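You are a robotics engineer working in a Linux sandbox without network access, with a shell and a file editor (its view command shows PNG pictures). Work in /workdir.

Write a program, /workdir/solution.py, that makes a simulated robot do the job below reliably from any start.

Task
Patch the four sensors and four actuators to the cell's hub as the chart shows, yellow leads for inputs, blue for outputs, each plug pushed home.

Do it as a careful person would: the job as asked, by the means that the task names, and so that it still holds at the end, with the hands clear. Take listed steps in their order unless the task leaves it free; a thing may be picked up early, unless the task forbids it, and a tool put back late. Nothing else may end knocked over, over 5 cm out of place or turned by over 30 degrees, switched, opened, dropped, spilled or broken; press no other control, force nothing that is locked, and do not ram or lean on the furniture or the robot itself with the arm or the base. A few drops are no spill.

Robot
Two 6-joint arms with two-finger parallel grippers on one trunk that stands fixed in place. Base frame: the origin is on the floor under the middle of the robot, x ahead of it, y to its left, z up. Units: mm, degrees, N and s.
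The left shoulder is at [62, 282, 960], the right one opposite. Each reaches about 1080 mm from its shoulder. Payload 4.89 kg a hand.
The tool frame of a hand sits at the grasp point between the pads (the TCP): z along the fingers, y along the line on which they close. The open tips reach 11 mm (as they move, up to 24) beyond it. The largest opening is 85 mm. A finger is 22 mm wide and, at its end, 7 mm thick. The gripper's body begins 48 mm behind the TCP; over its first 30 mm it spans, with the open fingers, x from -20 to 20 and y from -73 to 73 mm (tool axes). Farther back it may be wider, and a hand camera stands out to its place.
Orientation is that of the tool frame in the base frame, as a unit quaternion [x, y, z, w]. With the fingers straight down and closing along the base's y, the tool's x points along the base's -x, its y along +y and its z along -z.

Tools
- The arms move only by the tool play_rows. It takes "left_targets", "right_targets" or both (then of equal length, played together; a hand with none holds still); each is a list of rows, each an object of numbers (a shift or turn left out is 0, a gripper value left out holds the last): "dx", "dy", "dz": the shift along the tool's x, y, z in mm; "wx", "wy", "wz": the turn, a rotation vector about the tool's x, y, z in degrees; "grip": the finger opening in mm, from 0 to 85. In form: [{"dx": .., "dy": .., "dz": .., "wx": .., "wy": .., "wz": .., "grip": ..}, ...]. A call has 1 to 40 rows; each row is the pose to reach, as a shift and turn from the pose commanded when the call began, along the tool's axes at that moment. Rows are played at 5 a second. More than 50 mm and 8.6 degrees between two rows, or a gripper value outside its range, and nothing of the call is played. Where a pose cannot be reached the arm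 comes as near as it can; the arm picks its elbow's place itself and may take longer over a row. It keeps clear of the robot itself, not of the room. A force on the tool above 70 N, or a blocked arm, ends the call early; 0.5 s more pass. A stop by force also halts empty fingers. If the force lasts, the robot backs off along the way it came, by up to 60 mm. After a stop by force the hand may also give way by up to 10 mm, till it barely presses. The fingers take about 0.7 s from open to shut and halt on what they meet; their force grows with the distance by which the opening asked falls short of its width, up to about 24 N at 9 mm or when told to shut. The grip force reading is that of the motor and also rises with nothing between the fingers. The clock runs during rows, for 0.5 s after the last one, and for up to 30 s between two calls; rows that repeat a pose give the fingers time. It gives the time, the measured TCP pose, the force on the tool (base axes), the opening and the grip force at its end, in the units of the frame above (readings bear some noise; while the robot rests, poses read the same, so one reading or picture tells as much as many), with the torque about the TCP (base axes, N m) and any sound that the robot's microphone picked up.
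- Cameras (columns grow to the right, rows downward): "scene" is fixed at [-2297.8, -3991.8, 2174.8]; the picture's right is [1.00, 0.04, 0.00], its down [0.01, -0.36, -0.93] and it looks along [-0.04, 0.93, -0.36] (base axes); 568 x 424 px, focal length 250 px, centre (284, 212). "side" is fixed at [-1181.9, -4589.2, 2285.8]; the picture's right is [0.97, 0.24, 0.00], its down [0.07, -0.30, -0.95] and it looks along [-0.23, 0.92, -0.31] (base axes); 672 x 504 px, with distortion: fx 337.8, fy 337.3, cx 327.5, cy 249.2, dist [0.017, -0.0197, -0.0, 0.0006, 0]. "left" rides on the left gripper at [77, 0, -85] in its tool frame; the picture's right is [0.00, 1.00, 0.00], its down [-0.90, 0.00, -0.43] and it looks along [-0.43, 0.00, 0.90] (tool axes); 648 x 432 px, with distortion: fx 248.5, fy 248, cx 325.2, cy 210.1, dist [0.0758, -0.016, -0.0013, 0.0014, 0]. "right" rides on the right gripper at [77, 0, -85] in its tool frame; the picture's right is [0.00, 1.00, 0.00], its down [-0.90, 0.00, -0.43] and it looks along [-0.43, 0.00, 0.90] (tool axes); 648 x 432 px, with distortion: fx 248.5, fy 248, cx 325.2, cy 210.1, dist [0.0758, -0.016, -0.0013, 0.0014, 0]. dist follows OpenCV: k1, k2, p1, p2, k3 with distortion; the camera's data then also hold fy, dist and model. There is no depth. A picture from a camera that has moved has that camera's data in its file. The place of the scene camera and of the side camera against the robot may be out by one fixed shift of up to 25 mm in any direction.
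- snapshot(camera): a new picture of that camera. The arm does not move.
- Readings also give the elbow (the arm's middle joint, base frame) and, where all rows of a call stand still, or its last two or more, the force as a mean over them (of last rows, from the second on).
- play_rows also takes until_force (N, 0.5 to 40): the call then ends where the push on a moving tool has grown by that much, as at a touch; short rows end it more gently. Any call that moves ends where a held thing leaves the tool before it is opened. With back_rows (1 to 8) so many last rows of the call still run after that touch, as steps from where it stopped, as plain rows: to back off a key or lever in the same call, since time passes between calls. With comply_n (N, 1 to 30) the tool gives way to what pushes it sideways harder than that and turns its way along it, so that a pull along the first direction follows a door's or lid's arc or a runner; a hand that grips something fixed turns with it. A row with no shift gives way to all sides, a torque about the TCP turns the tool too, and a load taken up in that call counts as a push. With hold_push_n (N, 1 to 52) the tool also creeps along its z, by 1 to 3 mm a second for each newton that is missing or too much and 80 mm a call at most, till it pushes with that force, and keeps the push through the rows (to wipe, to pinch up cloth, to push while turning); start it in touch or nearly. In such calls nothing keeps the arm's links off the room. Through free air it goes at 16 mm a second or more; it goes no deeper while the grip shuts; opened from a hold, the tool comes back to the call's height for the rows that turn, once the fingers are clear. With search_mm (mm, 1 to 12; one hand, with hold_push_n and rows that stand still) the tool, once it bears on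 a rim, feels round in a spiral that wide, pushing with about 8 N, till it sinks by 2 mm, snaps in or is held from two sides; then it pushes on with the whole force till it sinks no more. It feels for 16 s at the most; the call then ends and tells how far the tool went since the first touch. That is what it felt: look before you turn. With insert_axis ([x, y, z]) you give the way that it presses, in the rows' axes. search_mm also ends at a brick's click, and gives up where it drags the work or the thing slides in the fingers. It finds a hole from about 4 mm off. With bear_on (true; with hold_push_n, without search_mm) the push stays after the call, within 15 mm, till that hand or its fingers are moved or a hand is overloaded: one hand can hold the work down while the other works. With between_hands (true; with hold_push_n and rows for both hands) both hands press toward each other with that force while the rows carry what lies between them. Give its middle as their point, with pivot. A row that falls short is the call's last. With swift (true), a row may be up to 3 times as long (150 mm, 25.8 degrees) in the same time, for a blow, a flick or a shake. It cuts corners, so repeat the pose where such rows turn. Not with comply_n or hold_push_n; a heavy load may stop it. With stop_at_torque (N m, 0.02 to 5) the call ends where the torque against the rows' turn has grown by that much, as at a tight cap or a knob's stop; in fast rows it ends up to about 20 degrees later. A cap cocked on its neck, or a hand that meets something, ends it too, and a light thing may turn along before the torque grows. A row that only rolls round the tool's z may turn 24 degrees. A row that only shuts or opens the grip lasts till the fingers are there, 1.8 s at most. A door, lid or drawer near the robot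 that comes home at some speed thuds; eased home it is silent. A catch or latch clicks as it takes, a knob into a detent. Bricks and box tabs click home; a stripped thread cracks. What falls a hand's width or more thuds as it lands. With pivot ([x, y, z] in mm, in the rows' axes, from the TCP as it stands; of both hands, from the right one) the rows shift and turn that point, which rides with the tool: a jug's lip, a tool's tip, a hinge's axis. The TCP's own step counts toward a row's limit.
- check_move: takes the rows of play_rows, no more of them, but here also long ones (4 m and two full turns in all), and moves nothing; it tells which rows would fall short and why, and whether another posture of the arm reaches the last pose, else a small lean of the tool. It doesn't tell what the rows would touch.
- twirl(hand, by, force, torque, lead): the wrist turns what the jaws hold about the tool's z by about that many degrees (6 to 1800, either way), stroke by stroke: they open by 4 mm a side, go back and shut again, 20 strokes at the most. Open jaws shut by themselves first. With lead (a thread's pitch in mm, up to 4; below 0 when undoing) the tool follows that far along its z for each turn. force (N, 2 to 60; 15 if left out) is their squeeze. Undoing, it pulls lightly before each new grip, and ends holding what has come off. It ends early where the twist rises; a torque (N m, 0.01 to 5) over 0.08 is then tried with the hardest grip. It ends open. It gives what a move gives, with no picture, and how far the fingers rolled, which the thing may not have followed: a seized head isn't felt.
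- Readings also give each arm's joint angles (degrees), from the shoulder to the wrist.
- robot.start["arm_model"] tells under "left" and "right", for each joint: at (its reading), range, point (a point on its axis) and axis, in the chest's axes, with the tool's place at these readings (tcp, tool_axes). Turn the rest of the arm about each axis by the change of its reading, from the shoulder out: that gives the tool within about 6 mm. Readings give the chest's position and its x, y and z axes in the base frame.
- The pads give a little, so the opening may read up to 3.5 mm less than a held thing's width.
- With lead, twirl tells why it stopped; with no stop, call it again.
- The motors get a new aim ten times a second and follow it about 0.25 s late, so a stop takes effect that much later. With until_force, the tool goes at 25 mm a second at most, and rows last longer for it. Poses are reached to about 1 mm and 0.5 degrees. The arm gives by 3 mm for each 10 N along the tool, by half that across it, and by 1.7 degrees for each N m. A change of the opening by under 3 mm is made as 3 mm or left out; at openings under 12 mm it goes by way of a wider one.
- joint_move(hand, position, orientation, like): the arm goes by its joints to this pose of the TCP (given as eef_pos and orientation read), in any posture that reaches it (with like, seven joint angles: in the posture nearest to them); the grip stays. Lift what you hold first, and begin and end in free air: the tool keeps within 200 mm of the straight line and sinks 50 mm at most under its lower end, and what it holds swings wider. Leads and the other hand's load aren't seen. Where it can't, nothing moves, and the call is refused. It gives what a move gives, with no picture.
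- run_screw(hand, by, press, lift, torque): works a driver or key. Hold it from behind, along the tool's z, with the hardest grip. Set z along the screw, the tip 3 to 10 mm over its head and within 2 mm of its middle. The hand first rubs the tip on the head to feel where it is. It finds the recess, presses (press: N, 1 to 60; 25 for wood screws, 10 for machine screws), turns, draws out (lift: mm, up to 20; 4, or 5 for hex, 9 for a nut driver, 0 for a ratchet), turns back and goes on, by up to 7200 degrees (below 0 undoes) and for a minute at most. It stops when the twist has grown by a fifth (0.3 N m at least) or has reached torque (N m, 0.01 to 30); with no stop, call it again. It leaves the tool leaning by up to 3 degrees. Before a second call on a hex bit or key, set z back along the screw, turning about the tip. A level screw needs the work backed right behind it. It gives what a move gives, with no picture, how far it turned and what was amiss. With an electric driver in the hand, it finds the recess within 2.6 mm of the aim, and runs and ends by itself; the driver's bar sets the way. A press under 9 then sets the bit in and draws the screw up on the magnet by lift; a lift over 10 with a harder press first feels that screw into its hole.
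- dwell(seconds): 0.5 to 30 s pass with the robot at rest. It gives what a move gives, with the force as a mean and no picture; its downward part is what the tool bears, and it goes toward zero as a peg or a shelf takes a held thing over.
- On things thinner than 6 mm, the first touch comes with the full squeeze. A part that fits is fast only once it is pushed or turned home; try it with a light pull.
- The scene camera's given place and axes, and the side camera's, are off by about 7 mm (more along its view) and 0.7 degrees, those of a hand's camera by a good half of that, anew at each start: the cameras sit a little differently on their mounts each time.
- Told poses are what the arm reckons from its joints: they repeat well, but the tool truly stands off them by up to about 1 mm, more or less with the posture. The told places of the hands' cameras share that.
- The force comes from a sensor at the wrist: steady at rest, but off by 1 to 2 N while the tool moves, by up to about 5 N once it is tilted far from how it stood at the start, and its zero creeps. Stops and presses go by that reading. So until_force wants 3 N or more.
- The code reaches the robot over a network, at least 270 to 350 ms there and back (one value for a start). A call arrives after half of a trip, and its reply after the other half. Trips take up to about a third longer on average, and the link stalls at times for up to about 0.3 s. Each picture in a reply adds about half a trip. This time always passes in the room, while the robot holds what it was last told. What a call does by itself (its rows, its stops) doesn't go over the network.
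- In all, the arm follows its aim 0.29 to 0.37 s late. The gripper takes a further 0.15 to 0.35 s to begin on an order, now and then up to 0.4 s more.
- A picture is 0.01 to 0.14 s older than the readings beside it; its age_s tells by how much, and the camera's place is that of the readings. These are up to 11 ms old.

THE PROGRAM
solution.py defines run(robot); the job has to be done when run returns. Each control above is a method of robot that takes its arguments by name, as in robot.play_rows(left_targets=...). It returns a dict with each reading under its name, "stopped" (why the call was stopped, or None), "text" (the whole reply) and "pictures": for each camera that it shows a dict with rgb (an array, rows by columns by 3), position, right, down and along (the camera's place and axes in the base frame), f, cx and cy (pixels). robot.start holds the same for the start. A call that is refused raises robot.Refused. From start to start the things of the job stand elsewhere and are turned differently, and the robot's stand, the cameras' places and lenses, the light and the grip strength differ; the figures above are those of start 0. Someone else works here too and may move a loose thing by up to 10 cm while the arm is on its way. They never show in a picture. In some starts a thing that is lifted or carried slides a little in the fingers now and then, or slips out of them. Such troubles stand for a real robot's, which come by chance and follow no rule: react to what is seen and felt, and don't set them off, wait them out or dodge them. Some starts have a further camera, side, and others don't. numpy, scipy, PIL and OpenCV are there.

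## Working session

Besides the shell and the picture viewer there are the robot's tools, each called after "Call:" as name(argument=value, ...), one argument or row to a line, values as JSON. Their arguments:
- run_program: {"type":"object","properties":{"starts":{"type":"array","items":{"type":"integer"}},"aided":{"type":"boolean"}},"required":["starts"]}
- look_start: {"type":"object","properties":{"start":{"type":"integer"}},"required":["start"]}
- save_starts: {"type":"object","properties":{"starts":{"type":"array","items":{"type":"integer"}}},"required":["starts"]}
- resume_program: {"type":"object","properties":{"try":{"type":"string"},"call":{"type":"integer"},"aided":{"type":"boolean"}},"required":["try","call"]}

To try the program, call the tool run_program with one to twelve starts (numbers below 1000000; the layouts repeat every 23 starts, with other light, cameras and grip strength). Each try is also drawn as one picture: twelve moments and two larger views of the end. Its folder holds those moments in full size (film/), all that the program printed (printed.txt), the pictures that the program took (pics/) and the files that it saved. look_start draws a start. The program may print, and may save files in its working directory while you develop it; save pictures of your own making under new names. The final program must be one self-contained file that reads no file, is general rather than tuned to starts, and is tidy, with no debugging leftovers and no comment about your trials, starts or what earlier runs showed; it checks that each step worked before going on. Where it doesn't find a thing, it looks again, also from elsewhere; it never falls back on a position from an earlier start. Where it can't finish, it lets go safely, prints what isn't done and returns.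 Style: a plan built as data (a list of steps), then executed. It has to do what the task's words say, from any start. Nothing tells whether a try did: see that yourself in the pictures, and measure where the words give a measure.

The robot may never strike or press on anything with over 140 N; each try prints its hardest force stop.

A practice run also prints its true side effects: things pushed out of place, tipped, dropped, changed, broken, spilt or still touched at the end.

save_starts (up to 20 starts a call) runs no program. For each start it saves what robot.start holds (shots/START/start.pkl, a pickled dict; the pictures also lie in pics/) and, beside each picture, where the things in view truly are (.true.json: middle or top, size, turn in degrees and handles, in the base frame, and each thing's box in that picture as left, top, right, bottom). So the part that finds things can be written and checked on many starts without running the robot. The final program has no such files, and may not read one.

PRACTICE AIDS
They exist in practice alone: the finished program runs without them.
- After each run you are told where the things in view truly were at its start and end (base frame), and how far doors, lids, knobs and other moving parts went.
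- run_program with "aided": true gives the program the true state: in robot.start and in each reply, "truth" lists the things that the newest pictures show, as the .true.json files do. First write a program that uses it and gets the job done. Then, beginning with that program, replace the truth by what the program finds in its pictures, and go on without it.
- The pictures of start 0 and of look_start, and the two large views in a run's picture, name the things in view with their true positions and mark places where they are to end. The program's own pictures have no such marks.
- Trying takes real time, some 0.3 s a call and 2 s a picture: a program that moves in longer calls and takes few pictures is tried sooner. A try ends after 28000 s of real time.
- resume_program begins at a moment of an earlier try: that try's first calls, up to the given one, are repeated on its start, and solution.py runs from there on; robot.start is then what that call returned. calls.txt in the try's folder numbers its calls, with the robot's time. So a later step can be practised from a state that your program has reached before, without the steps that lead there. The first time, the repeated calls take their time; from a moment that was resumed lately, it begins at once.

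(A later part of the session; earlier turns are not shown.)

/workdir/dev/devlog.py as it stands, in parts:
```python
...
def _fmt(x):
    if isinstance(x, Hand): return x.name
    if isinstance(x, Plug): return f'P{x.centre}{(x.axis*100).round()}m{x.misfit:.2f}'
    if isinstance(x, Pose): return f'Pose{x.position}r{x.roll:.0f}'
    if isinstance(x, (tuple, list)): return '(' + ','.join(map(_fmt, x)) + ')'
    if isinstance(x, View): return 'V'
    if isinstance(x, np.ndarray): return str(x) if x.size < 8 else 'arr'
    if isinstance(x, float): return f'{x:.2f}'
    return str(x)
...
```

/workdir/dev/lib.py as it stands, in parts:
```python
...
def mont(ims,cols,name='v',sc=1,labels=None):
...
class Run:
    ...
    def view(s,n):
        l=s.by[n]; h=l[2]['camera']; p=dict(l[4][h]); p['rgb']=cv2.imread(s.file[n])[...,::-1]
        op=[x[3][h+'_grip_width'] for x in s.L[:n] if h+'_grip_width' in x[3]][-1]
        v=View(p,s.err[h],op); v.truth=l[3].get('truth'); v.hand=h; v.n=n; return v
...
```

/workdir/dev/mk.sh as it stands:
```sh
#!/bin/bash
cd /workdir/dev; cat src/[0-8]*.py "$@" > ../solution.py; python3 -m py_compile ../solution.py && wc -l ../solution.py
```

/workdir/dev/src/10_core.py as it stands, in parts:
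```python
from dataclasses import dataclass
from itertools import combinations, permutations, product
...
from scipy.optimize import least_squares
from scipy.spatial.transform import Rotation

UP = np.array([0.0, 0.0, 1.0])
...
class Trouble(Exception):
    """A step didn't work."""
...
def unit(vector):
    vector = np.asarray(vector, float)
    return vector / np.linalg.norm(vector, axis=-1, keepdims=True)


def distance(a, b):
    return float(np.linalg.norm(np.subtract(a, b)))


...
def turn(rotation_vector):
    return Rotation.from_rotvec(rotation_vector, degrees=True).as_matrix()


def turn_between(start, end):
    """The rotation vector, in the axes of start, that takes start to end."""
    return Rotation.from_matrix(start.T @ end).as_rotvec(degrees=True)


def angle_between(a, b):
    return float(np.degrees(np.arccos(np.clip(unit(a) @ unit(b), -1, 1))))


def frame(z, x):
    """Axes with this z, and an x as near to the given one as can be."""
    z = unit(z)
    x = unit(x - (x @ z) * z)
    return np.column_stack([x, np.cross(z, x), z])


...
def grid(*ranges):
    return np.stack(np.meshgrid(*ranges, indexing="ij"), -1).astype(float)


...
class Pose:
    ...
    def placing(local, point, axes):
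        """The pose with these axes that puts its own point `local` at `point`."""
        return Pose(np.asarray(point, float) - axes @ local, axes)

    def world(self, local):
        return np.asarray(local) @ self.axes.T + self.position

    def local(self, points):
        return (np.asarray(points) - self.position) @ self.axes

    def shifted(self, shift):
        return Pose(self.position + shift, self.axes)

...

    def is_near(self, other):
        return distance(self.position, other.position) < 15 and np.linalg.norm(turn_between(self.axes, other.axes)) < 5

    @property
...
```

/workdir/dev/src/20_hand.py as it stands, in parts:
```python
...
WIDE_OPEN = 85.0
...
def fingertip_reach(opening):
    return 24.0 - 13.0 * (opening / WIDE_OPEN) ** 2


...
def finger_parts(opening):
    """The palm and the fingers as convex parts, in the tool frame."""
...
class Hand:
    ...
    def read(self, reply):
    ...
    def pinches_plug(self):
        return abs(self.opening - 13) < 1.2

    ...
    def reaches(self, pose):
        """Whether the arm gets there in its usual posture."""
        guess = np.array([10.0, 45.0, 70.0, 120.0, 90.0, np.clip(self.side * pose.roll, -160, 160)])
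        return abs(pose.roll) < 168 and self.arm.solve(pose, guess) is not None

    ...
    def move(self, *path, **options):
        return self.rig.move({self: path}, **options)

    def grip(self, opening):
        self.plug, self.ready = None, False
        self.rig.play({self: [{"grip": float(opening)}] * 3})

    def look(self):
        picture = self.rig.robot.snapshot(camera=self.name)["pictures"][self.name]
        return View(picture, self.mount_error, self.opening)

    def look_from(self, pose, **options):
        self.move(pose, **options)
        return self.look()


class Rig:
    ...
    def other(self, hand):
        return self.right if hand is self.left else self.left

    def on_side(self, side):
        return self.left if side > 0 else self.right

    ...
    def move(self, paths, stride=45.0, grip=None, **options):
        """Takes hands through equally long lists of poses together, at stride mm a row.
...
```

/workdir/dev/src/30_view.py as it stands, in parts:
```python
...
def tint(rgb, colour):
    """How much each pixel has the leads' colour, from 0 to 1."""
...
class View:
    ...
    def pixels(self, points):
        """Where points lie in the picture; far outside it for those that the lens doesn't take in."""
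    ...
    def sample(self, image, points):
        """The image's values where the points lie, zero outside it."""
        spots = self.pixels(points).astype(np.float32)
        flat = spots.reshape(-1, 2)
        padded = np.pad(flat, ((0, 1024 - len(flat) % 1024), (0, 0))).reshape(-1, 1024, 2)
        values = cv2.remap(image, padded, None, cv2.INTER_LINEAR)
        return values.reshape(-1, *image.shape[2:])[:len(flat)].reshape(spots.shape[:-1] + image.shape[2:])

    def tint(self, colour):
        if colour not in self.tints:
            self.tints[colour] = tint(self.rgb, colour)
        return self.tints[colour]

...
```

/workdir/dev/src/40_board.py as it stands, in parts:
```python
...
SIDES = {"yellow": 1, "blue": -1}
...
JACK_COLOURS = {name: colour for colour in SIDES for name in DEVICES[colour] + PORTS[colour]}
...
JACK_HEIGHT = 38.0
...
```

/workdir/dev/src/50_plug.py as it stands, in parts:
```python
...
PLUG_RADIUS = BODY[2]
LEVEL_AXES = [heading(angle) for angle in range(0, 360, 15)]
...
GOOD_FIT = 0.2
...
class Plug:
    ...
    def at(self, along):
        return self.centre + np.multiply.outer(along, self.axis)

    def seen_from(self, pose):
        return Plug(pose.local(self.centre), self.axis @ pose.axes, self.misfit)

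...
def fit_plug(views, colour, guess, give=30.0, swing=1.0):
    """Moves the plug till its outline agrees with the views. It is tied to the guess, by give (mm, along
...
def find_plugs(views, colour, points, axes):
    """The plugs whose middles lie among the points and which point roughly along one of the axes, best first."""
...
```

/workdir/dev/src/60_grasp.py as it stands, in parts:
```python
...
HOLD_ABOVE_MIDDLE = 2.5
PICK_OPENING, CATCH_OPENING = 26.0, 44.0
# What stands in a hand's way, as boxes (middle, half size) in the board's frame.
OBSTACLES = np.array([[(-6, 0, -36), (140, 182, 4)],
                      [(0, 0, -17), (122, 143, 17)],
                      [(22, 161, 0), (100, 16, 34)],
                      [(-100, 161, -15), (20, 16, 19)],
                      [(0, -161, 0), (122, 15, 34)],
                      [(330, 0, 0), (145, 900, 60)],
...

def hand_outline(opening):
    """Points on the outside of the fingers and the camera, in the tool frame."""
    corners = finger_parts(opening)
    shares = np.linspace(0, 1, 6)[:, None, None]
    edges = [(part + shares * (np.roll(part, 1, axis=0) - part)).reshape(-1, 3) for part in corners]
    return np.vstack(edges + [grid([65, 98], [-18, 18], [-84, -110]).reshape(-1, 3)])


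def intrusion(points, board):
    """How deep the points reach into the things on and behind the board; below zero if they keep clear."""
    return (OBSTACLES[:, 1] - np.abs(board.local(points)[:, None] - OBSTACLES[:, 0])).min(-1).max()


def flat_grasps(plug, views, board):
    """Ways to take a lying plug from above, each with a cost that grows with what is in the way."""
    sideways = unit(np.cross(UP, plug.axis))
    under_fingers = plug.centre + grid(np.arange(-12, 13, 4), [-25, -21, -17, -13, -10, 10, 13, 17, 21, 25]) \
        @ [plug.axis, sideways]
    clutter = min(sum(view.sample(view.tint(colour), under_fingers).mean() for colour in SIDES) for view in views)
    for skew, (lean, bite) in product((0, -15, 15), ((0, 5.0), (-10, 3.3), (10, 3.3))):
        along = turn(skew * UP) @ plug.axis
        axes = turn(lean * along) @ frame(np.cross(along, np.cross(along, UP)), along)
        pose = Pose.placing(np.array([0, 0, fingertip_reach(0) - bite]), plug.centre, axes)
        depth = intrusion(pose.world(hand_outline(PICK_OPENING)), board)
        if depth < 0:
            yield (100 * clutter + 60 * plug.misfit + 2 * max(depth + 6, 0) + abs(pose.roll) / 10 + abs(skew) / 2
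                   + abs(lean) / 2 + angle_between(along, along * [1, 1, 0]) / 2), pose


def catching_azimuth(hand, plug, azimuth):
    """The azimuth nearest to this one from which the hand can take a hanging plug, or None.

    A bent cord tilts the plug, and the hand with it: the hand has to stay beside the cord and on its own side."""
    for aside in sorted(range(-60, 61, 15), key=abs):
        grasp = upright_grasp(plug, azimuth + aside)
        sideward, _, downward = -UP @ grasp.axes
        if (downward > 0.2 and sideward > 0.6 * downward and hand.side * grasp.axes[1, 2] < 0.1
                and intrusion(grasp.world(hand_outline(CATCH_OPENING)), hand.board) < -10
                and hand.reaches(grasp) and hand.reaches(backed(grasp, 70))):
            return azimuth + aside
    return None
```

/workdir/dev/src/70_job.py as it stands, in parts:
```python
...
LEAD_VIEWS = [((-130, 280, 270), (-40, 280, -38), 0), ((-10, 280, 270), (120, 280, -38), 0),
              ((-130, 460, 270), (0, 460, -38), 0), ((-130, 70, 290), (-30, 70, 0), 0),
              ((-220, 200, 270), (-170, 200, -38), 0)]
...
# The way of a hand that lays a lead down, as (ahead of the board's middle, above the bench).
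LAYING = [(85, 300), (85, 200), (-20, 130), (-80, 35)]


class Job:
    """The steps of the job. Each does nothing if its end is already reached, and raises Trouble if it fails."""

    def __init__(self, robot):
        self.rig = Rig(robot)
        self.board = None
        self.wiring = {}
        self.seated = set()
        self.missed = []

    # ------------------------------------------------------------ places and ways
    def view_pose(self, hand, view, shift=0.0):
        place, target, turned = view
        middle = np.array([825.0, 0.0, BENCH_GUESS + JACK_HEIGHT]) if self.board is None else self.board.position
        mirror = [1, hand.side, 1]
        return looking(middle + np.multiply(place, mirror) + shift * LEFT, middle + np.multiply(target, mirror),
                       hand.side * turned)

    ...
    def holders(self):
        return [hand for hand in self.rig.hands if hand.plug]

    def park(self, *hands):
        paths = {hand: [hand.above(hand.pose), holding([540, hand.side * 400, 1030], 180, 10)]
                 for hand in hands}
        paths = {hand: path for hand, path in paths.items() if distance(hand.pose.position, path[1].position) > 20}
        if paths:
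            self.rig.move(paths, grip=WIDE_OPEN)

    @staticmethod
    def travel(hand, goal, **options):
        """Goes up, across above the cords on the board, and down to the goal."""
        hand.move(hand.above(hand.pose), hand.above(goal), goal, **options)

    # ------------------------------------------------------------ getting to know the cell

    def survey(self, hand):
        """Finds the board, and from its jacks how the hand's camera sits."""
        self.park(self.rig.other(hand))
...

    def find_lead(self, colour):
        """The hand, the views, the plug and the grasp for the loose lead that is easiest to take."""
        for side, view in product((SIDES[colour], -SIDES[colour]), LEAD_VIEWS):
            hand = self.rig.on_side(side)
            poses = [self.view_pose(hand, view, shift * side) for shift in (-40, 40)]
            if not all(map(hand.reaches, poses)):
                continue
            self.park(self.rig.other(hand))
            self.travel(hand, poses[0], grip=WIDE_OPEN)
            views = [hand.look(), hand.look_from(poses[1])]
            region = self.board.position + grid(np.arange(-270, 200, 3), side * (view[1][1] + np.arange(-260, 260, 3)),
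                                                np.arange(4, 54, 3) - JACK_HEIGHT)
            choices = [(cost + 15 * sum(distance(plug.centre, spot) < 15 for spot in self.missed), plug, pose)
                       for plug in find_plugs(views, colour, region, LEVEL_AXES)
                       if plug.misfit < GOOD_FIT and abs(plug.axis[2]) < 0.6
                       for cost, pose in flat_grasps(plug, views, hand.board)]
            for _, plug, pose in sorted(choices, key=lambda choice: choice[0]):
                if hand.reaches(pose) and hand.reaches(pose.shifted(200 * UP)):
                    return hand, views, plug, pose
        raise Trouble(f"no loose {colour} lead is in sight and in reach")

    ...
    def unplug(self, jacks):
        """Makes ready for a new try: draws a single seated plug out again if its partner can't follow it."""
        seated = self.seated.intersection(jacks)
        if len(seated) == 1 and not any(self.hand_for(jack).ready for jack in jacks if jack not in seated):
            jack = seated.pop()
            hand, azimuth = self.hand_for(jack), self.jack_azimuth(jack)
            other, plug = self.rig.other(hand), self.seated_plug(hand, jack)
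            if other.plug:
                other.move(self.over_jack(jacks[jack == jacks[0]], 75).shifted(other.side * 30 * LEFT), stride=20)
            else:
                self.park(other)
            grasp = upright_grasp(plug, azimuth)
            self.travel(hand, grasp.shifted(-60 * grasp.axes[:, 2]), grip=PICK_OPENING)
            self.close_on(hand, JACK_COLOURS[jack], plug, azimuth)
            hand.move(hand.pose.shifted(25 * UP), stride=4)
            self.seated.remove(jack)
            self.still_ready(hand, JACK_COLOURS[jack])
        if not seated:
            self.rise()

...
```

View /workdir/view/v.png

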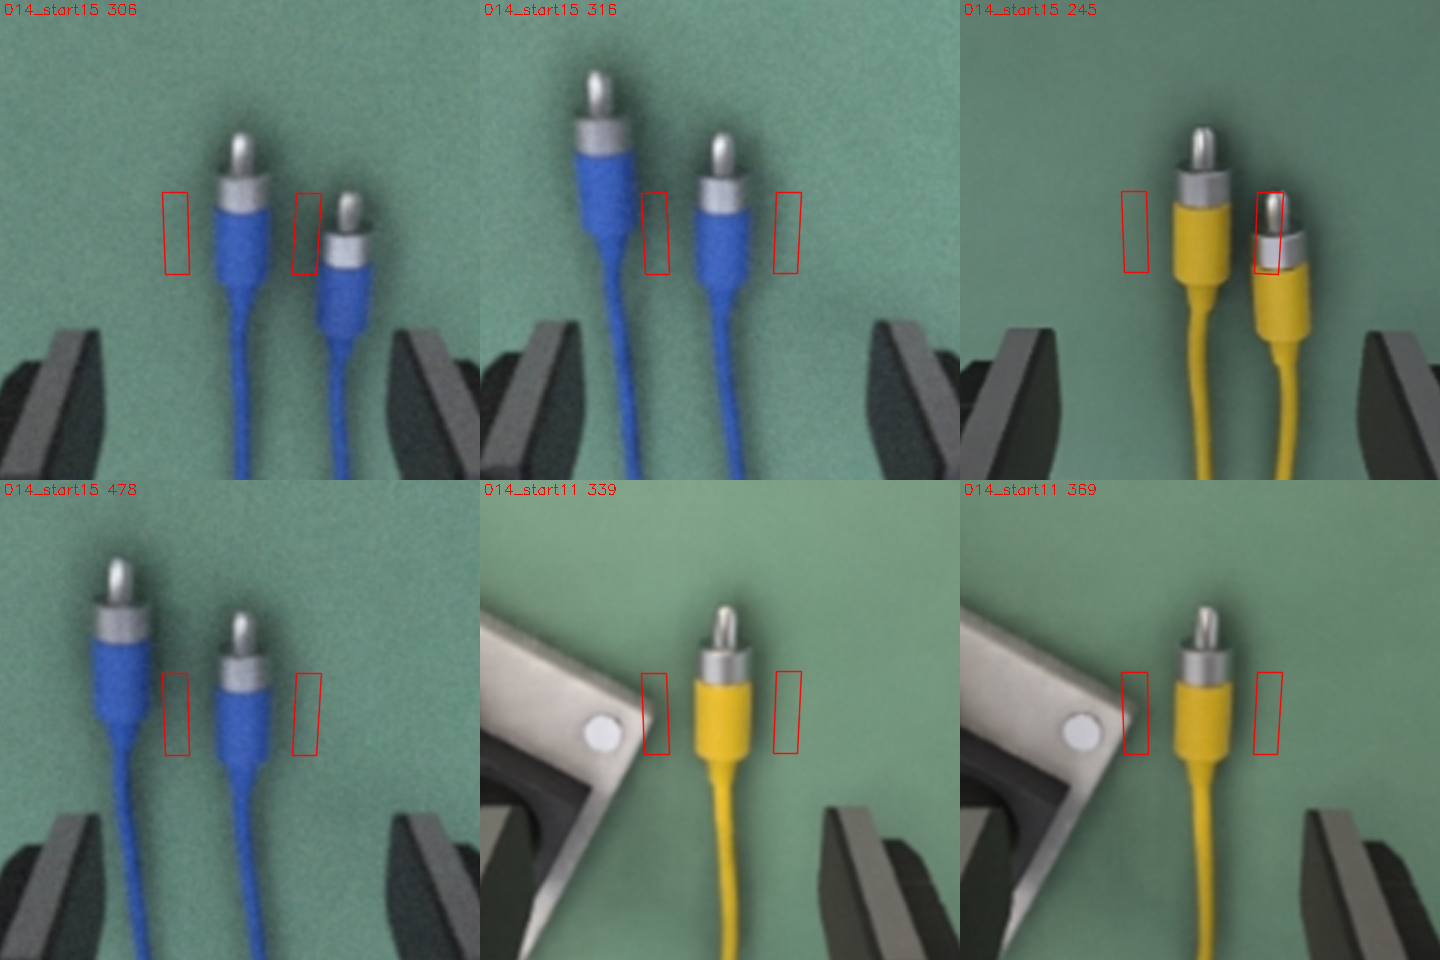

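```bash
cd /workdir/dev; cat > q3.py <<'E'
from lib import *
ims=[];lab=[]
def box(v,im,b,o,sc):
    c,h=o
    for z in (1,):
        pts=b.world([c+h*[sx,sy,z] for sx,sy in ((1,1),(1,-1),(-1,-1),(-1,1),(1,1))])
        P=np.vstack([np.linspace(pts[i],pts[i+1],60) for i in range(4)])
        for p in (v.pixels(P)+.5)*sc-.5:
            if p[0]>-100: cv2.circle(im,tuple(p.astype(int)),1,(255,0,0),-1)
R=Run('014_start11')
for n in (339,337):
    v=R.view(n); im=cv2.resize(v.rgb,None,fx=1.2,fy=1.2,interpolation=cv2.INTER_CUBIC)
    for o in OBSTACLES[:5]: box(v,im,R.boards[v.hand],o,1.2)
    ims.append(im); lab.append(n)
R=Run('014_start15')
print([n for n in R.file if 298<n<308])
for n in [n for n in R.file if 298<n<306][:2]:
    v=R.view(n); im=cv2.resize(v.rgb,None,fx=1.2,fy=1.2,interpolation=cv2.INTER_CUBIC)
    for o in OBSTACLES[:5]: box(v,im,R.boards[v.hand],o,1.2)
    ims.append(im); lab.append(n)
mont(ims,2,labels=lab)
E
python3 q3.py; grep -E "^\[(30[0-9]|31[0-9]) " ../runs/014_start15/dev.log | cut -c1-400;  grep -E "^\[(33[3-9]|34[0-4]) " ../runs/014_start11/dev.log | cut -c1-400
```

```text
[302, 304, 306]
[300 612] == TASK patch PRESSURE to IN 3 True 
[300 612] find_lead (blue)
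[304 618]    find_plugs (P[ 644.  -296.6  745.4][-100.   -3.   -1.]m0.09,P[ 657.3 -271.2  744.8][-100.   -6.   -2.]m0.09,P[ 948.  -307.7  745.2][99. -4. -9.]m0.12,P[ 961.8 -260.8  745.3][100.  -1.  -5.]m0.12,P[852.9 -13.1 789.9][-21. -36. -91.]m0.26,P[728.5 -97.1 791.6][ -8. -54. -84.]m0.26,P[ 727.9 -101.7  805. ][10. 99. 10.]m0.29)
[304 618]   -> find_lead (right,(V,V),P[ 644.  -296.6  745.4][-100.   -3.   -1.]m0.09,Pose[ 643.8 -296.6  764.4]r2)
[308 628]     play_rows ['until_force'] stopped in row 4 (right hand): the force on the tool changed by as much as was asked; the commanded pose now lies on the row's line, as far along as the tool got  ('right', [643.7, -297.2, 770.4], [-0.1, -0.8, 0.6], 26.4)
[310 631] == TASK patch BEACON to OUT 3 False patch BEACON to OUT 3: the fingers didn't get the plug
[310 631] find_lead (blue)
[314 636]    find_plugs (P[ 643.5 -296.6  744.4][-100.   -3.   -2.]m0.09,P[ 656.8 -269.9  744.1][-100.   -3.   -2.]m0.10,P[ 948.4 -308.   744.4][ 99.  -5. -13.]m0.12,P[ 961.6 -260.9  745.2][100.  -1. -10.]m0.12,P[851.6 -14.8 791.9][-23. -33. -92.]m0.26,P[728.3 -96.5 790.5][ -9. -55. -83.]m0.26,P[ 727.7 -101.4  804.3][10. 99. 11.]m0.29,P[730.5 -83.3 785.5][18. 98. 12.]m0.34)
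[314 636]   -> find_lead (right,(V,V),P[ 656.8 -269.9  744.1][-100.   -3.   -2.]m0.10,Pose[ 656.4 -269.9  763.1]r2)
[318 646]     play_rows ['until_force'] stopped in row 4 (right hand): the force on the tool changed by as much as was asked; the commanded pose now lies on the row's line, as far along as the tool got  ('right', [656.9, -269.3, 770.7], [-0.5, -0.5, 0.4], 26.4)
[333 667] == TASK patch BEACON to OUT 3 True 
[333 667] find_lead (yellow)
[337 672]    find_plugs (P[672.9 259.2 747.2][-89. -45.   2.]m0.10,P[962.  319.1 747.3][100.  -5.  -4.]m0.12,P[790.8 167.9 793.7][-21.  39. -90.]m0.19,P[727.9 167.1 792.6][-10.  47. -88.]m0.21,P[727.4 170.7 803.6][ 17. -98.   7.]m0.28,P[850.7  84.3 793.3][-19.  35. -92.]m0.29,P[798.9  86.1 793. ][-22.  61. -76.]m0.30,P[796.1 156.  799. ][ 28. -91.  32.]m0.36,P[801.4 145.8 782.6][ 23. -91.  33.]m0.
[337 672]   -> find_lead (left,(V,V),P[672.9 259.2 747.2][-89. -45.   2.]m0.10,Pose[671.7 262.6 767.6]r27)
[341 684]     play_rows ['until_force'] stopped in row 4 (left hand): the force on the tool changed by as much as was asked; the commanded pose now lies on the row's line, as far along as the tool got  ('left', [671.3, 261.1, 770.7], [0.2, -0.6, 0.6], 25.9)
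[343 687] == TASK patch PROXIMITY to IN 4 False patch PROXIMITY to IN 4: the fingers didn't get the plug
[343 687] find_lead (yellow)
```

View /workdir/view/v.png

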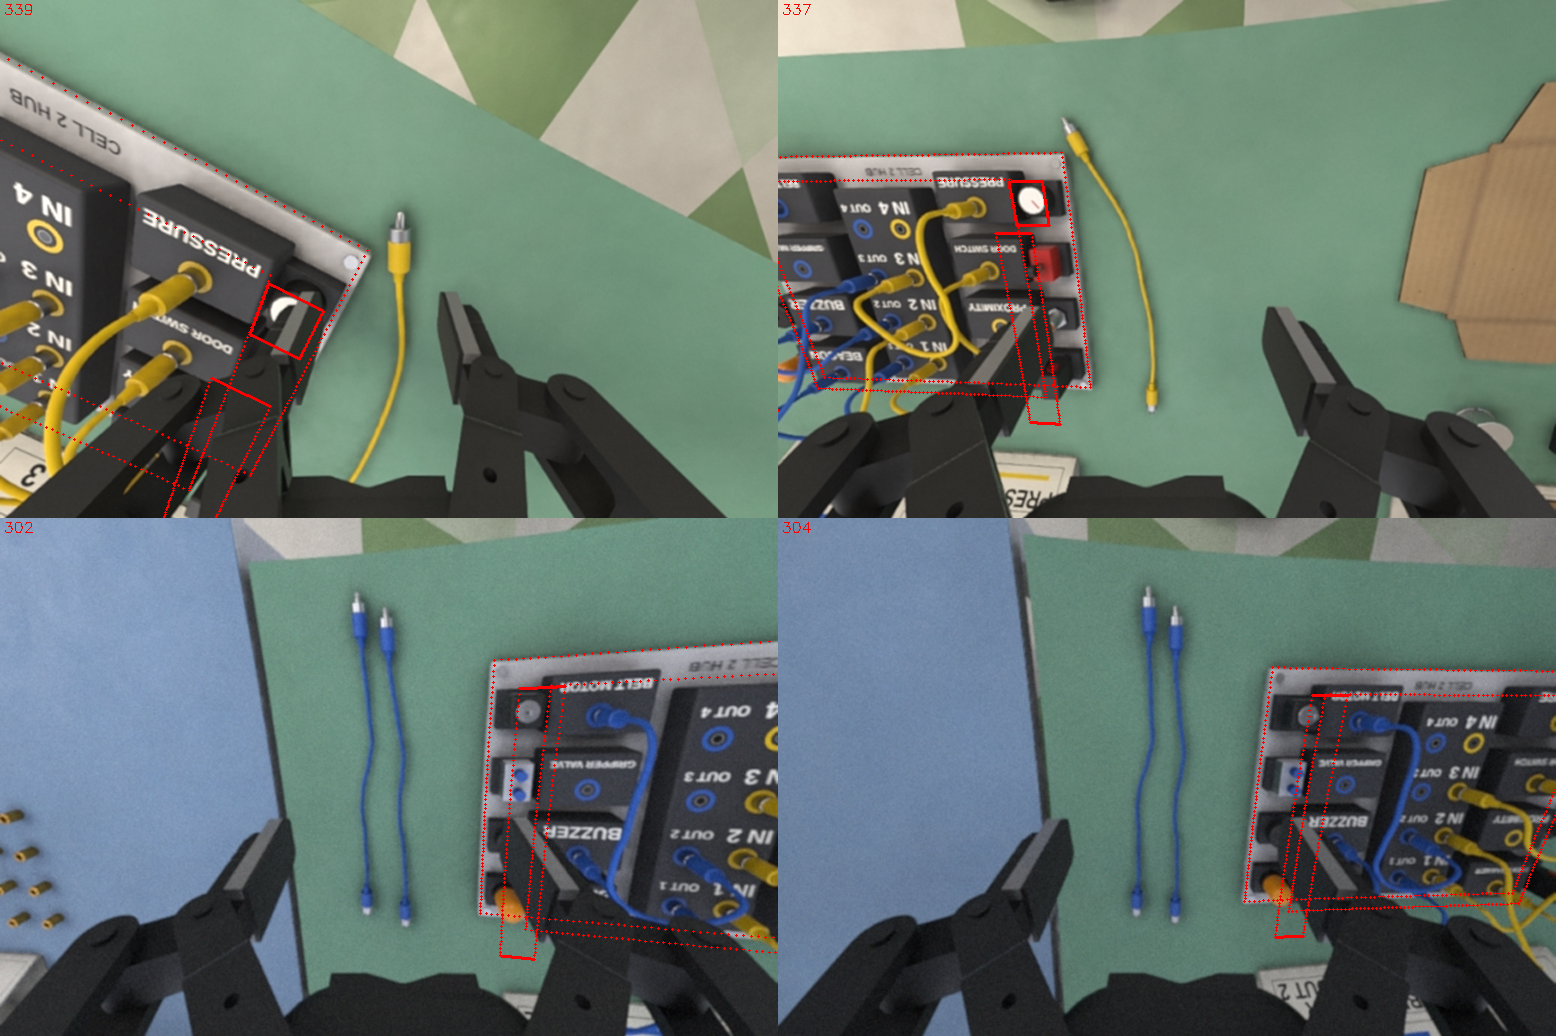

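```bash
cd /workdir/dev; for s in 12 17; do grep -B8 -A14 "until_force.*row [89]" ../runs/014_start$s/dev.log | cut -c1-420; echo; done
```

```text
[378 737]    ready right True 12.8 []
[378 737] push_home (right,Pose[739.2 -72.2 807.8]r5)
[380 744]     play_rows ['insert_axis', 'hold_push_n', 'search_mm'] stopped in row 6 (right hand): it sank and bears again, or is held from two sides the right tool went since the first touch: [-0.7, 0.3, -7.7] | heard: snap ('right', [738.2, -71.5, 807.3], [0.6, -1.1, 3.0], 12.8)
[380 744]   -> push_home True
[385 754]    body_end -0.50
[385 754]    ready left True 12.8 []
[385 754] push_home (left,Pose[851.9  22.7 809.8]r-65)
[387 767]     play_rows ['insert_axis', 'hold_push_n', 'search_mm'] stopped in row 6 (left hand): it sank and bears again, or is held from two sides the left tool went since the first touch: [-1.1, 1.4, -4.9] ('left', [852.1, 24.3, 811.8], [1.2, -1.4, 1.1], 12.8)
[388 770]     play_rows ['until_force'] stopped in row 9 (left hand): the force on the tool changed by as much as was asked; the commanded pose now lies on the row's line, as far along as the tool got  ('left', [852.0, 24.7, 811.5], [2.3, -2.9, 1.7], 12.8)
[388 770]   -> push_home False
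[390 771]    body_end -0.75
[390 771]    ready left True 12.8 []
[390 771] push_home (left,Pose[851.9  22.7 809.8]r-65)
[392 782]     play_rows ['insert_axis', 'hold_push_n', 'search_mm'] stopped in row 6 (left hand): it sank and bears again, or is held from two sides the left tool went since the first touch: [1.4, 1.0, -7.6] | heard: snap ('left', [854.7, 24.5, 808.8], [-2.8, -1.2, 3.3], 12.8)
[392 782]   -> push_home True
[395 790] == TASK patch PROXIMITY to IN 4 True 
[395 790] find_lead (blue)
[399 795]    find_plugs (P[ 762.1 -410.4  747.4][-90. -44.   5.]m0.12,P[ 727.  -198.3  792. ][-10. -50. -86.]m0.24,P[ 851.5 -113.8  789.2][-18. -38. -91.]m0.26,P[ 726.8 -201.5  802.3][10. 98. 14.]m0.29,P[ 801.9 -110.6  784. ][-18. -63. -75.]m0.33)
[399 795]   -> find_lead (right,(V,V),P[ 762.1 -410.4  747.4][-90. -44.   5.]m0.12,Pose[ 762.9 -410.1  766.3]r26)
[404 807] hang (right,[ 700.7 -370.   850. ])
[410 821]    find_plugs (P[ 695.3 -370.7  855.5][   0.   -4. -100.]m0.09)
[413 824]    unrest 0.017221007
[413 824] close_on (left,blue,P[ 695.1 -370.6  855.7][  -0.   -3. -100.]m0.09,135)

[231 458]    ready left True 12.9 []
[231 458] push_home (left,Pose[842.8  91.2 810.1]r-5)
[233 466]     play_rows ['insert_axis', 'hold_push_n', 'search_mm'] stopped in row 6 (left hand): it sank and bears again, or is held from two sides the left tool went since the first touch: [-0.8, 0.0, -7.9] | head pan, tilt: [4.7, 34.3] | heard: snap ('left', [841.9, 91.0, 808.9], [1.0, -1.2, 1.2], 12.9)
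[233 466]   -> push_home True
[238 475]    body_end 0.25
[238 475]    ready right True 12.9 []
[238 475] push_home (right,Pose[724.8  -4.6 809.5]r65)
[240 487]     play_rows ['insert_axis', 'hold_push_n', 'search_mm'] stopped in row 6 (right hand): it sank and bears again, or is held from two sides the right tool went since the first touch: [-2.2, -2.8, -3.0] | head pan, tilt: [4.7, 34.3] ('right', [721.5, -6.3, 813.2], [1.2, -0.5, 0.5], 12.9)
[241 489]     play_rows ['until_force'] stopped in row 8 (right hand): the force on the tool changed by as much as was asked; the commanded pose now lies on the row's line, as far along as the tool got head pan, tilt: [4.7, 34.3] ('right', [721.6, -6.5, 813.1], [1.7, 0.5, 0.5], 12.9)
[241 489]   -> push_home False
[243 491]    body_end -0.25
[243 491]    ready right True 12.9 []
[243 491] push_home (right,Pose[724.8  -4.6 809.5]r65)
[245 497]     play_rows ['insert_axis', 'hold_push_n', 'search_mm'] stopped in row 6 (right hand): it sank and bears again, or is held from two sides the right tool went since the first touch: [-1.4, -1.0, -9.2] | head pan, tilt: [4.7, 34.3] | heard: snap ('right', [723.3, -5.1, 807.9], [0.5, 0.1, 1.0], 12.9)
[245 497]   -> push_home True
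[248 506] == TASK patch BELT MOTOR to OUT 2 True 
[248 506] find_lead (yellow)
[252 510]    find_plugs (P[686.8 363.5 745.1][-96. -27. -11.]m0.10,P[671.7 321.1 744.9][-100.    1.   -9.]m0.10,P[974.  320.  745.8][100.   0.   0.]m0.10,P[985.6 386.6 746.6][100.  -5.  -6.]m0.11,P[792.6 215.9 789.1][-23.  40. -89.]m0.19,P[852.1 133.7 790.8][-22.  33. -92.]m0.25)
[252 510]   -> find_lead (left,(V,V),P[686.8 363.5 745.1][-96. -27. -11.]m0.10,Pose[684.8 362.9 764. ]r16)
[257 522] hang (left,[700.8 370.  850. ])
[263 537]    find_plugs (P[701.8 373.  850.9][   5.    1. -100.]m0.11)
[266 540]    unrest 0.016914602
[266 540] close_on (right,yellow,P[701.7 372.8 850.8][   4.   -1. -100.]m0.12,225)
```

```bash
cd /workdir/dev; python3 - <<'E'
import re
p='src/60_grasp.py'; s=open(p).read()
s=s.replace('PICK_OPENING, CATCH_OPENING = 26.0, 44.0','PICK_OPENING, PASS_OPENING, CATCH_OPENING = 20.0, 26.0, 44.0')
a=s.index('def hand_outline'); b=s.index('def catching_azimuth')
s=s[:a]+'''def hand_outline(opening):
    """Points all over the fingers and the camera, in the tool frame."""
    lines = [np.linspace(start, end, 9) for part in finger_parts(opening) for start, end in combinations(part, 2)]
    return np.vstack(lines + [grid([65, 98], [-18, 18], [-84, -110]).reshape(-1, 3)])


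def intrusion(points, board):
    """How deep the points reach into the things on and behind the board; below zero if they keep clear."""
    return (OBSTACLES[:, 1] - np.abs(board.local(points)[:, None] - OBSTACLES[:, 0])).min(-1).max()


def clearance(points, plugs):
    """How far the points stay from these plugs."""
    spines = [plug.at(np.arange(-11, 22, 4)) for plug in plugs]
    return min((cdist(points, spine).min() - PLUG_RADIUS for spine in spines), default=np.inf)


def flat_grasps(plug, others, views, board):
    """Ways to take a lying plug from above, each with a cost that grows with what is in the way."""
    sideways = unit(np.cross(UP, plug.axis))
    beside = plug.centre + grid(np.arange(-12, 13, 4), [-19, -16, -13, -10, 10, 13, 16, 19]) @ [plug.axis, sideways]
    clutter = min(sum(view.sample(view.tint(colour), beside).mean() for colour in SIDES) for view in views)
    others = [other for other in others if 10 < distance(other.centre, plug.centre) < 80]
    outline = hand_outline(PICK_OPENING)
    for skew, slide, (lean, bite) in product((0, -15, 15), (0, -7, 7), ((0, 5.0), (-10, 3.3), (10, 3.3))):
        along = turn(skew * UP) @ plug.axis
        axes = turn(lean * along) @ frame(np.cross(along, np.cross(along, UP)), along)
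        pose = Pose.placing(np.array([0, 0, fingertip_reach(0) - bite]), plug.at(slide), axes)
        points = pose.world(outline)
        depth = intrusion(points, board)
        if depth < -1:
            crowding = 2 * max(depth + 6, 0) + 5 * max(3 - clearance(points, others), 0) + 100 * clutter
            awkwardness = abs(skew) + abs(slide) + abs(lean) + angle_between(along, along * [1, 1, 0])
            yield crowding + awkwardness / 2 + 60 * plug.misfit + abs(pose.roll) / 10, pose


'''+s[b:]
open(p,'w').write(s)
p='src/10_core.py'; s=open(p).read()
s=s.replace('from scipy.spatial.transform','from scipy.spatial.distance import cdist\nfrom scipy.spatial.transform')
s=s.replace('''    def is_near(self, other):
        return distance(self.position, other.position) < 15 and np.linalg.norm(turn_between(self.axes, other.axes)) < 5
''','''    def is_near(self, other, degrees=5):
        return (distance(self.position, other.position) < 15
                and np.linalg.norm(turn_between(self.axes, other.axes)) < degrees)
''')
open(p,'w').write(s)
p='src/70_job.py'; s=open(p).read()
a=s.index('    def find_lead'); b=s.index('    @staticmethod\n    def hanging_from')
s=s[:a]+'''    def easiest_pick(self, hand, views, plugs):
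        """The cheapest way in which the hand can take one of the plugs, or None. What failed before costs more."""
        picks = [Pick(cost + sum(8 * pose.is_near(old, 180) + 8 * pose.is_near(old) for old in self.missed),
                      hand, views, plug, pose)
                 for plug in plugs if plug.misfit < GOOD_FIT and abs(plug.axis[2]) < 0.6
                 for cost, pose in flat_grasps(plug, plugs, views, hand.board)]
        return next((pick for pick in sorted(picks)
                     if hand.reaches(pick.grasp) and hand.reaches(pick.grasp.shifted(200 * UP))), None)

    def find_lead(self, colour):
        """Looks over the bench, from place to place, till it sees a loose lead that is easy to take."""
        picks = []
        for side, view in product((SIDES[colour], -SIDES[colour]), LEAD_VIEWS):
            hand = self.rig.on_side(side)
            poses = [self.view_pose(hand, view, shift * side) for shift in (-40, 40)]
            if not all(map(hand.reaches, poses)):
                continue
            self.park(self.rig.other(hand))
            self.travel(hand, poses[0], grip=WIDE_OPEN)
            views = [hand.look(), hand.look_from(poses[1])]
            across = side * (view[1][1] + np.arange(-260, 260, 3))
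            region = self.board.position + grid(np.arange(-270, 200, 3), across, np.arange(4, 54, 3) - JACK_HEIGHT)
            picks += filter(None, [self.easiest_pick(hand, views, find_plugs(views, colour, region, LEVEL_AXES))])
            if picks and min(picks).cost < EASY_PICK:
                break
        if not picks:
            raise Trouble(f"no loose {colour} lead is in sight and in reach")
        return min(picks)

    def take_lead(self, jacks):
        """Picks a lead up by one plug, unless one is already in hand or in one of the jacks."""
        if self.holders() or self.seated.intersection(jacks):
            return
        colour = JACK_COLOURS[jacks[0]]
        pick = self.find_lead(colour)
        hand, plug = pick.hand, pick.plug
        self.missed.append(pick.grasp)
        self.park(self.rig.other(hand))
        self.travel(hand, pick.grasp.shifted(55 * UP), grip=50)
        close_up = hand.look()
        now = fit_plug([close_up], colour, plug, give=np.array([30, 30, 0.1]), swing=np.array([1, 1, 0.005]))
        if now.misfit > 1.5 * GOOD_FIT or distance(now.centre, plug.centre) > 4 or now.axis @ plug.axis < 0.97:
            raise Trouble("the plug no longer lies where it was seen")
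        grasp = pick.grasp.shifted(fit_plug([*pick.views, close_up], colour, plug).centre - plug.centre)
        hand.move(grasp.shifted(22 * UP), stride=12, grip=PICK_OPENING)
        hand.move(grasp, stride=6, until_force=8)
        if distance(hand.pose.position, grasp.position) < 2.2:
            hand.grip(0)
        if not hand.pinches_plug():
            hand.grip(CATCH_OPENING)
            hand.move(hand.pose.shifted(60 * UP), stride=20)
            raise Trouble("the fingers didn't get the plug")
        hand.plug = now.seen_from(hand.pose)
        self.missed.pop()

'''+s[b:]
s=s.replace('''

class Job:''','''EASY_PICK = 45.0


@dataclass(order=True)
class Pick:
    """A way to take a lying plug."""
    cost: float
    hand: Hand = field(compare=False)
    views: list = field(compare=False)
    plug: Plug = field(compare=False)
    grasp: Pose = field(compare=False)


class Job:''').replace('(-80, 35)]\nEASY','(-80, 35)]\nEASY').replace('(-80, 35)]EASY','(-80, 35)]\nEASY')
s=s.replace("grasp.shifted(-60 * grasp.axes[:, 2]), grip=PICK_OPENING)","grasp.shifted(-60 * grasp.axes[:, 2]), grip=PASS_OPENING)")
open(p,'w').write(s)
p='src/10_core.py'; s=open(p).read()
s=s.replace('from dataclasses import dataclass','from dataclasses import dataclass, field')
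open(p,'w').write(s)
p='devlog.py'; s=open(p).read()
s=s.replace("    if isinstance(x, View)","    if isinstance(x, Pick): return f'cost {x.cost:.0f} '+_fmt((x.hand, x.plug, x.grasp))\n    if isinstance(x, View)")
open(p,'w').write(s)
E
grep -n -A4 "^LAYING" src/70_job.py
cat > q4.py <<'E'
from lib import *
import glob,time
# replay the pick choice on stored views
for d in sorted(glob.glob('/workdir/runs/014_start*')):
    R=Run(os.path.basename(d)); print(d[-7:])
    last=None
    for l in R.L:
        n,k,kw,rep=l[:4]
        if k=='play_rows' and kw.get('until_force')==8:
            if d.endswith('15') and 320<n<420: continue
            ns=[m for m in R.file if m<n][-3:]
            vs=[R.view(m) for m in ns[:2]]; h=vs[0].hand; b=R.boards[h]; side=1 if h=='left' else -1
            colour='yellow' if side>0 else 'blue'
            region=b.position+grid(np.arange(-270,200,3),side*(280+np.arange(-260,260,3)),np.arange(4,54,3)-38)
            plugs=find_plugs(vs,colour,region,LEVEL_AXES); t=time.time()
            out=[]
            for p in plugs:
                if p.misfit<GOOD_FIT and abs(p.axis[2])<.6 and p.centre[0]<900:
                    g=sorted(flat_grasps(p,plugs,vs,b),key=lambda c:c[0])
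                    if g:
                        c,pose=g[0]; loc=pose.local(p.centre)
                        out.append(f'{c:.0f}@{p.centre[:2].round()} sl{loc[0]:.0f} t{angle_between(pose.axes[:,2],-UP):.0f} cl{min(99,clearance(pose.world(hand_outline(20)),[o for o in plugs if o is not p])):.1f}')
            print('  ',n,*out,'%.1fs'%(time.time()-t))
E
python3 q4.py
```

```text
25:LAYING = [(85, 300), (85, 200), (-20, 130), (-80, 35)]
26-EASY_PICK = 45.0
27-
28-
29-@dataclass(order=True)
start10
   35 8@[633. 225.] sl0 t3 cl37.3 7@[669. 347.] sl-0 t0 cl39.9 7@[723. 190.] sl-0 t1 cl55.2 9@[698. 275.] sl-0 t5 cl41.8 0.2s
   86 7@[ 661. -246.] sl0 t3 cl34.8 7@[ 638. -308.] sl0 t2 cl34.9 9@[ 732. -404.] sl-0 t5 cl49.9 23@[ 732. -322.] sl0 t3 cl51.4 0.3s
   137 6@[633. 226.] sl-0 t0 cl38.1 11@[669. 347.] sl0 t10 cl40.1 8@[699. 275.] sl-0 t3 cl42.5 0.2s
   195 8@[ 661. -246.] sl-0 t3 cl57.9 10@[ 694. -335.] sl-0 t7 cl44.0 9@[ 732. -404.] sl-0 t4 cl44.8 0.2s
   247 7@[669. 348.] sl0 t1 cl40.5 9@[699. 275.] sl-0 t4 cl42.3 0.2s
   298 11@[ 693. -336.] sl0 t8 cl43.6 10@[ 732. -404.] sl-0 t6 cl44.9 0.1s
   349 9@[698. 275.] sl0 t3 cl99.0 0.1s
   400 10@[ 693. -336.] sl0 t8 cl99.0 0.1s
start11
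   35 9@[693. 476.] sl-0 t7 cl80.2 10@[673. 363.] sl0 t8 cl30.6 7@[732. 313.] sl-0 t0 cl11.4 22@[760. 272.] sl-0 t10 cl11.1 0.2s
   86 10@[ 729. -206.] sl0 t5 cl48.0 8@[ 635. -236.] sl-0 t3 cl37.5 9@[ 657. -170.] sl0 t5 cl35.4 11@[ 685. -313.] sl0 t9 cl56.0 0.3s
   137 9@[693. 477.] sl-0 t7 cl77.2 7@[671. 367.] sl0 t2 cl66.1 25@[680. 261.] sl7 t10 cl59.3 0.2s
   188 9@[ 657. -170.] sl-0 t5 cl34.3 10@[ 726. -210.] sl-0 t6 cl47.6 11@[ 684. -314.] sl0 t8 cl72.8 0.2s
   239 7@[671. 367.] sl-0 t1 cl65.9 25@[680. 261.] sl7 t10 cl59.1 0.1s
   290 10@[ 726. -209.] sl0 t6 cl76.5 11@[ 685. -314.] sl-0 t8 cl72.7 0.1s
   341 22@[673. 259.] sl0 t10 cl50.9 0.1s
   351 22@[673. 259.] sl-0 t10 cl65.0 0.1s
   361 21@[673. 259.] sl0 t10 cl53.4 0.0s
   371 22@[673. 259.] sl-0 t10 cl51.8 0.1s
   386 20@[827. 297.] sl0 t1 cl70.6 0.1s
   437 11@[ 687. -313.] sl0 t6 cl99.0 0.1s
start12
   35 6@[653. 265.] sl0 t0 cl52.1 7@[634. 124.] sl0 t3 cl14.8 6@[646. 169.] sl-0 t2 cl15.0 7@[723. 199.] sl0 t1 cl50.3 0.2s
   86 8@[ 639. -279.] sl-0 t2 cl49.4 25@[ 762. -442.] sl7 t11 cl1.4 9@[ 658. -359.] sl-0 t4 cl49.0 15@[ 767. -409.] sl7 t5 cl5.3 0.2s
   137 8@[634. 124.] sl0 t5 cl66.8 6@[653. 265.] sl-0 t1 cl52.4 6@[724. 198.] sl0 t0 cl58.1 0.2s
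   193 8@[ 658. -359.] sl-0 t4 cl83.9 25@[ 762. -442.] sl7 t11 cl1.4 15@[ 767. -409.] sl-0 t4 cl2.3 0.2s
   244 7@[655. 286.] sl0 t1 cl99.0 8@[634. 126.] sl-0 t4 cl99.0 0.1s
   296 17@[ 763. -442.] sl7 t10 cl3.5 15@[ 764. -409.] sl7 t3 cl4.6 0.1s
   347 7@[660. 127.] sl-0 t1 cl55.5 0.0s
   403 11@[ 762. -410.] sl0 t3 cl99.0 0.1s
start13
   35 7@[631. 391.] sl0 t1 cl38.3 6@[653. 323.] sl-0 t1 cl39.5 12@[737. 249.] sl0 t0 cl52.2 20@[763. 535.] sl-0 t11 cl99.0 37@[764. 318.] sl0 t11 cl34.5 0.2s
   86 5@[ 631. -198.] sl-0 t0 cl32.7 6@[ 634. -259.] sl0 t1 cl32.6 7@[ 653. -335.] sl-0 t3 cl45.2 8@[ 735. -305.] sl0 t2 cl53.6 0.2s
   137 6@[631. 391.] sl0 t0 cl76.3 8@[741. 334.] sl-0 t1 cl58.0 16@[764. 237.] sl0 t4 cl65.0 18@[787. 535.] sl-0 t4 cl99.0 0.2s
   188 6@[ 632. -259.] sl-0 t1 cl48.3 7@[ 652. -336.] sl0 t3 cl46.2 7@[ 735. -305.] sl-0 t2 cl54.4 0.2s
   239 19@[763. 222.] sl-0 t9 cl62.5 21@[777. 514.] sl-0 t4 cl99.0 27@[738. 322.] sl0 t6 cl3.1 0.2s
   290 8@[ 653. -335.] sl-0 t4 cl45.4 8@[ 735. -305.] sl-0 t2 cl53.5 0.1s
   342 11@[735. 350.] sl-0 t5 cl99.0 0.1s
   393 7@[ 734. -306.] sl0 t2 cl99.0 0.1s
start14
   35 8@[635. 384.] sl-0 t3 cl77.6 8@[645. 171.] sl-0 t3 cl12.3 7@[655. 213.] sl0 t1 cl12.5 6@[659. 270.] sl0 t0 cl27.4 0.3s
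   86 9@[ 662. -346.] sl0 t5 cl11.5 7@[ 735. -316.] sl0 t2 cl46.1 9@[ 674. -252.] sl-0 t5 cl45.6 10@[ 673. -386.] sl0 t7 cl11.1 0.3s
   137 8@[635. 384.] sl0 t3 cl99.0 8@[645. 171.] sl-0 t3 cl12.4 7@[655. 213.] sl0 t1 cl12.5 0.2s
   188 14@[ 673. -252.] sl-7 t9 cl62.7 9@[ 662. -346.] sl0 t5 cl10.2 11@[ 672. -386.] sl-0 t10 cl11.0 0.2s
   239 8@[634. 385.] sl0 t4 cl99.0 8@[645. 171.] sl0 t3 cl99.0 0.1s
   290 14@[ 673. -252.] sl-7 t9 cl58.0 10@[ 673. -386.] sl0 t7 cl94.3 0.1s
   341 8@[634. 385.] sl0 t5 cl99.0 0.1s
   392 14@[ 673. -252.] sl-7 t9 cl59.0 0.0s
start15
   35 6@[654. 274.] sl-0 t0 cl10.0 9@[677. 236.] sl0 t7 cl10.6 9@[687. 316.] sl0 t5 cl3.0 8@[700. 347.] sl-0 t4 cl3.7 0.3s
   93 7@[ 651. -197.] sl0 t1 cl32.7 7@[ 659. -259.] sl-0 t2 cl10.5 7@[ 645. -298.] sl-0 t2 cl10.6 8@[ 700. -331.] sl0 t4 cl29.6 0.2s
   144 8@[686. 316.] sl-0 t5 cl3.2 8@[699. 348.] sl-0 t5 cl3.8 9@[677. 236.] sl-0 t6 cl49.6 0.2s
   195 14@[ 658. -271.] sl-0 t10 cl2.5 14@[ 644. -298.] sl-0 t10 cl2.4 9@[ 700. -331.] sl-0 t5 cl30.1 0.2s
   247 64@[688. 311.] sl-0 t4 cl-5.7 58@[704. 329.] sl7 t4 cl-0.2 0.1s
   257 20@[688. 310.] sl-7 t5 cl4.7 9@[720. 332.] sl-0 t3 cl6.0 0.1s
   308 24@[ 644. -297.] sl0 t10 cl1.3 27@[ 657. -271.] sl-0 t10 cl0.6 0.2s
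   318 14@[ 644. -297.] sl-0 t10 cl2.7 17@[ 657. -270.] sl-0 t10 cl2.0 0.1s
   429 8@[686. 312.] sl-0 t5 cl99.0 0.1s
   480 12@[ 646. -298.] sl0 t10 cl3.1 11@[ 658. -269.] sl-0 t10 cl4.2 0.1s
start16
   35 7@[638. 325.] sl0 t3 cl8.3 8@[749. 456.] sl0 t3 cl75.4 6@[660. 289.] sl-0 t1 cl8.5 7@[672. 367.] sl-0 t2 cl16.2 0.3s
   86 7@[ 632. -258.] sl0 t3 cl12.2 9@[ 659. -217.] sl-0 t5 cl12.5 24@[ 727. -154.] sl-0 t12 cl52.2 8@[ 764. -296.] sl-0 t4 cl92.4 0.2s
   137 8@[749. 455.] sl0 t3 cl75.2 8@[638. 326.] sl0 t4 cl11.4 6@[672. 367.] sl-0 t0 cl15.3 0.2s
   188 9@[ 658. -217.] sl-0 t6 cl50.6 28@[ 727. -154.] sl7 t12 cl57.7 7@[ 765. -297.] sl0 t2 cl92.2 0.2s
   239 8@[749. 455.] sl-0 t3 cl75.8 9@[672. 367.] sl-0 t7 cl68.2 0.1s
   290 9@[ 658. -217.] sl0 t6 cl49.9 23@[ 727. -154.] sl0 t12 cl53.0 0.1s
   341 7@[672. 367.] sl-0 t1 cl99.0 0.1s
   392 25@[ 727. -154.] sl-0 t12 cl65.6 0.1s
start17
   35 8@[648. 437.] sl0 t4 cl26.4 8@[672. 323.] sl-0 t4 cl27.9 8@[662. 380.] sl0 t2 cl28.1 10@[743. 492.] sl0 t5 cl69.1 0.3s
   93 6@[ 632. -198.] sl-0 t2 cl10.1 8@[ 646. -160.] sl-0 t4 cl9.7 14@[ 677. -116.] sl-7 t9 cl16.6 7@[ 746. -216.] sl0 t1 cl78.9 0.3s
   144 7@[648. 437.] sl-0 t2 cl70.3 10@[743. 492.] sl0 t5 cl69.6 8@[672. 321.] sl0 t5 cl80.4 0.2s
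   200 6@[ 644. -159.] sl0 t2 cl16.1 7@[ 746. -216.] sl0 t2 cl78.4 9@[ 678. -116.] sl-0 t6 cl18.0 0.2s
   256 9@[672. 321.] sl-0 t5 cl8.6 11@[686. 363.] sl-0 t7 cl12.5 0.1s
   307 6@[ 747. -216.] sl-0 t1 cl77.6 9@[ 678. -116.] sl-0 t5 cl56.8 0.1s
   358 9@[672. 322.] sl0 t4 cl65.2 0.1s
   409 9@[ 678. -116.] sl-0 t6 cl70.5 0.1s
```

```bash
cd /workdir/dev; cat faults.py f1.py; ./mk.sh devlog.py
```

```text
_F = {'lead': -1, 'done': set()}
def _drop(hand):
    _log('FAULT drop', hand.name)
    hand.rig.play({hand: [{'grip': 30.0}] * 4}); hand.rig.wait(1.0); hand.rig.play({hand: [{'grip': 0.0}] * 4})
def _once(k):
    if FAULTS.get(_F['lead']) == k and _F['lead'] not in _F['done']:
        _F['done'].add(_F['lead']); _log('FAULT', k); return True
def _hook(name, before=None, after=None):
    f = getattr(Job, name)
    def g(self, *a):
        if before: before(self, *a)
        r = f(self, *a)
        if after: after(self, *a)
        return r
    setattr(Job, name, g)
def _b_unplug(j, jacks): _F['lead'] = 2 * (int(jacks[0][-1]) - 1) + (jacks[0][0] == 'O')
def _a_hang(j, holder, spot):
    if holder.holds_flat() and _once('drop_flat'): _drop(holder)
    elif not holder.holds_flat() and _once('drop_upright'): _drop(holder)
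    elif not holder.holds_flat() and _once('lay'): j.lay_down('yellow' if _F['lead'] % 2 == 0 else 'blue'); raise Trouble('laid')
def _b_hang(j, holder, spot):
    if len(j.holders()) == 2 and _once('drop_handover'): _drop(holder); raise Trouble('dropped')
def _b_plug(j, jack):
    h = j.hand_for(jack); port = jack.startswith(('IN', 'OUT'))
    if port and _once('port_slid'): h.ready = False
    if port and _once('port_drop'): _drop(h)
    if port and _once('dev_drop_early'): _drop(j.rig.other(h))
    if port and _once('both_drop'): _drop(h); _drop(j.rig.other(h))
    if not port and _once('dev_slid'): h.ready = False
    if not port and _once('dev_drop'): _drop(h)
_hook('unplug', before=_b_unplug); _hook('hang', before=_b_hang, after=_a_hang); _hook('plug_in', before=_b_plug)
FAULTS={0:'drop_flat',1:'port_slid',2:'dev_slid',3:'dev_drop',4:'port_drop',5:'lay',6:'drop_upright',7:'drop_handover'}
1408 ../solution.py
```

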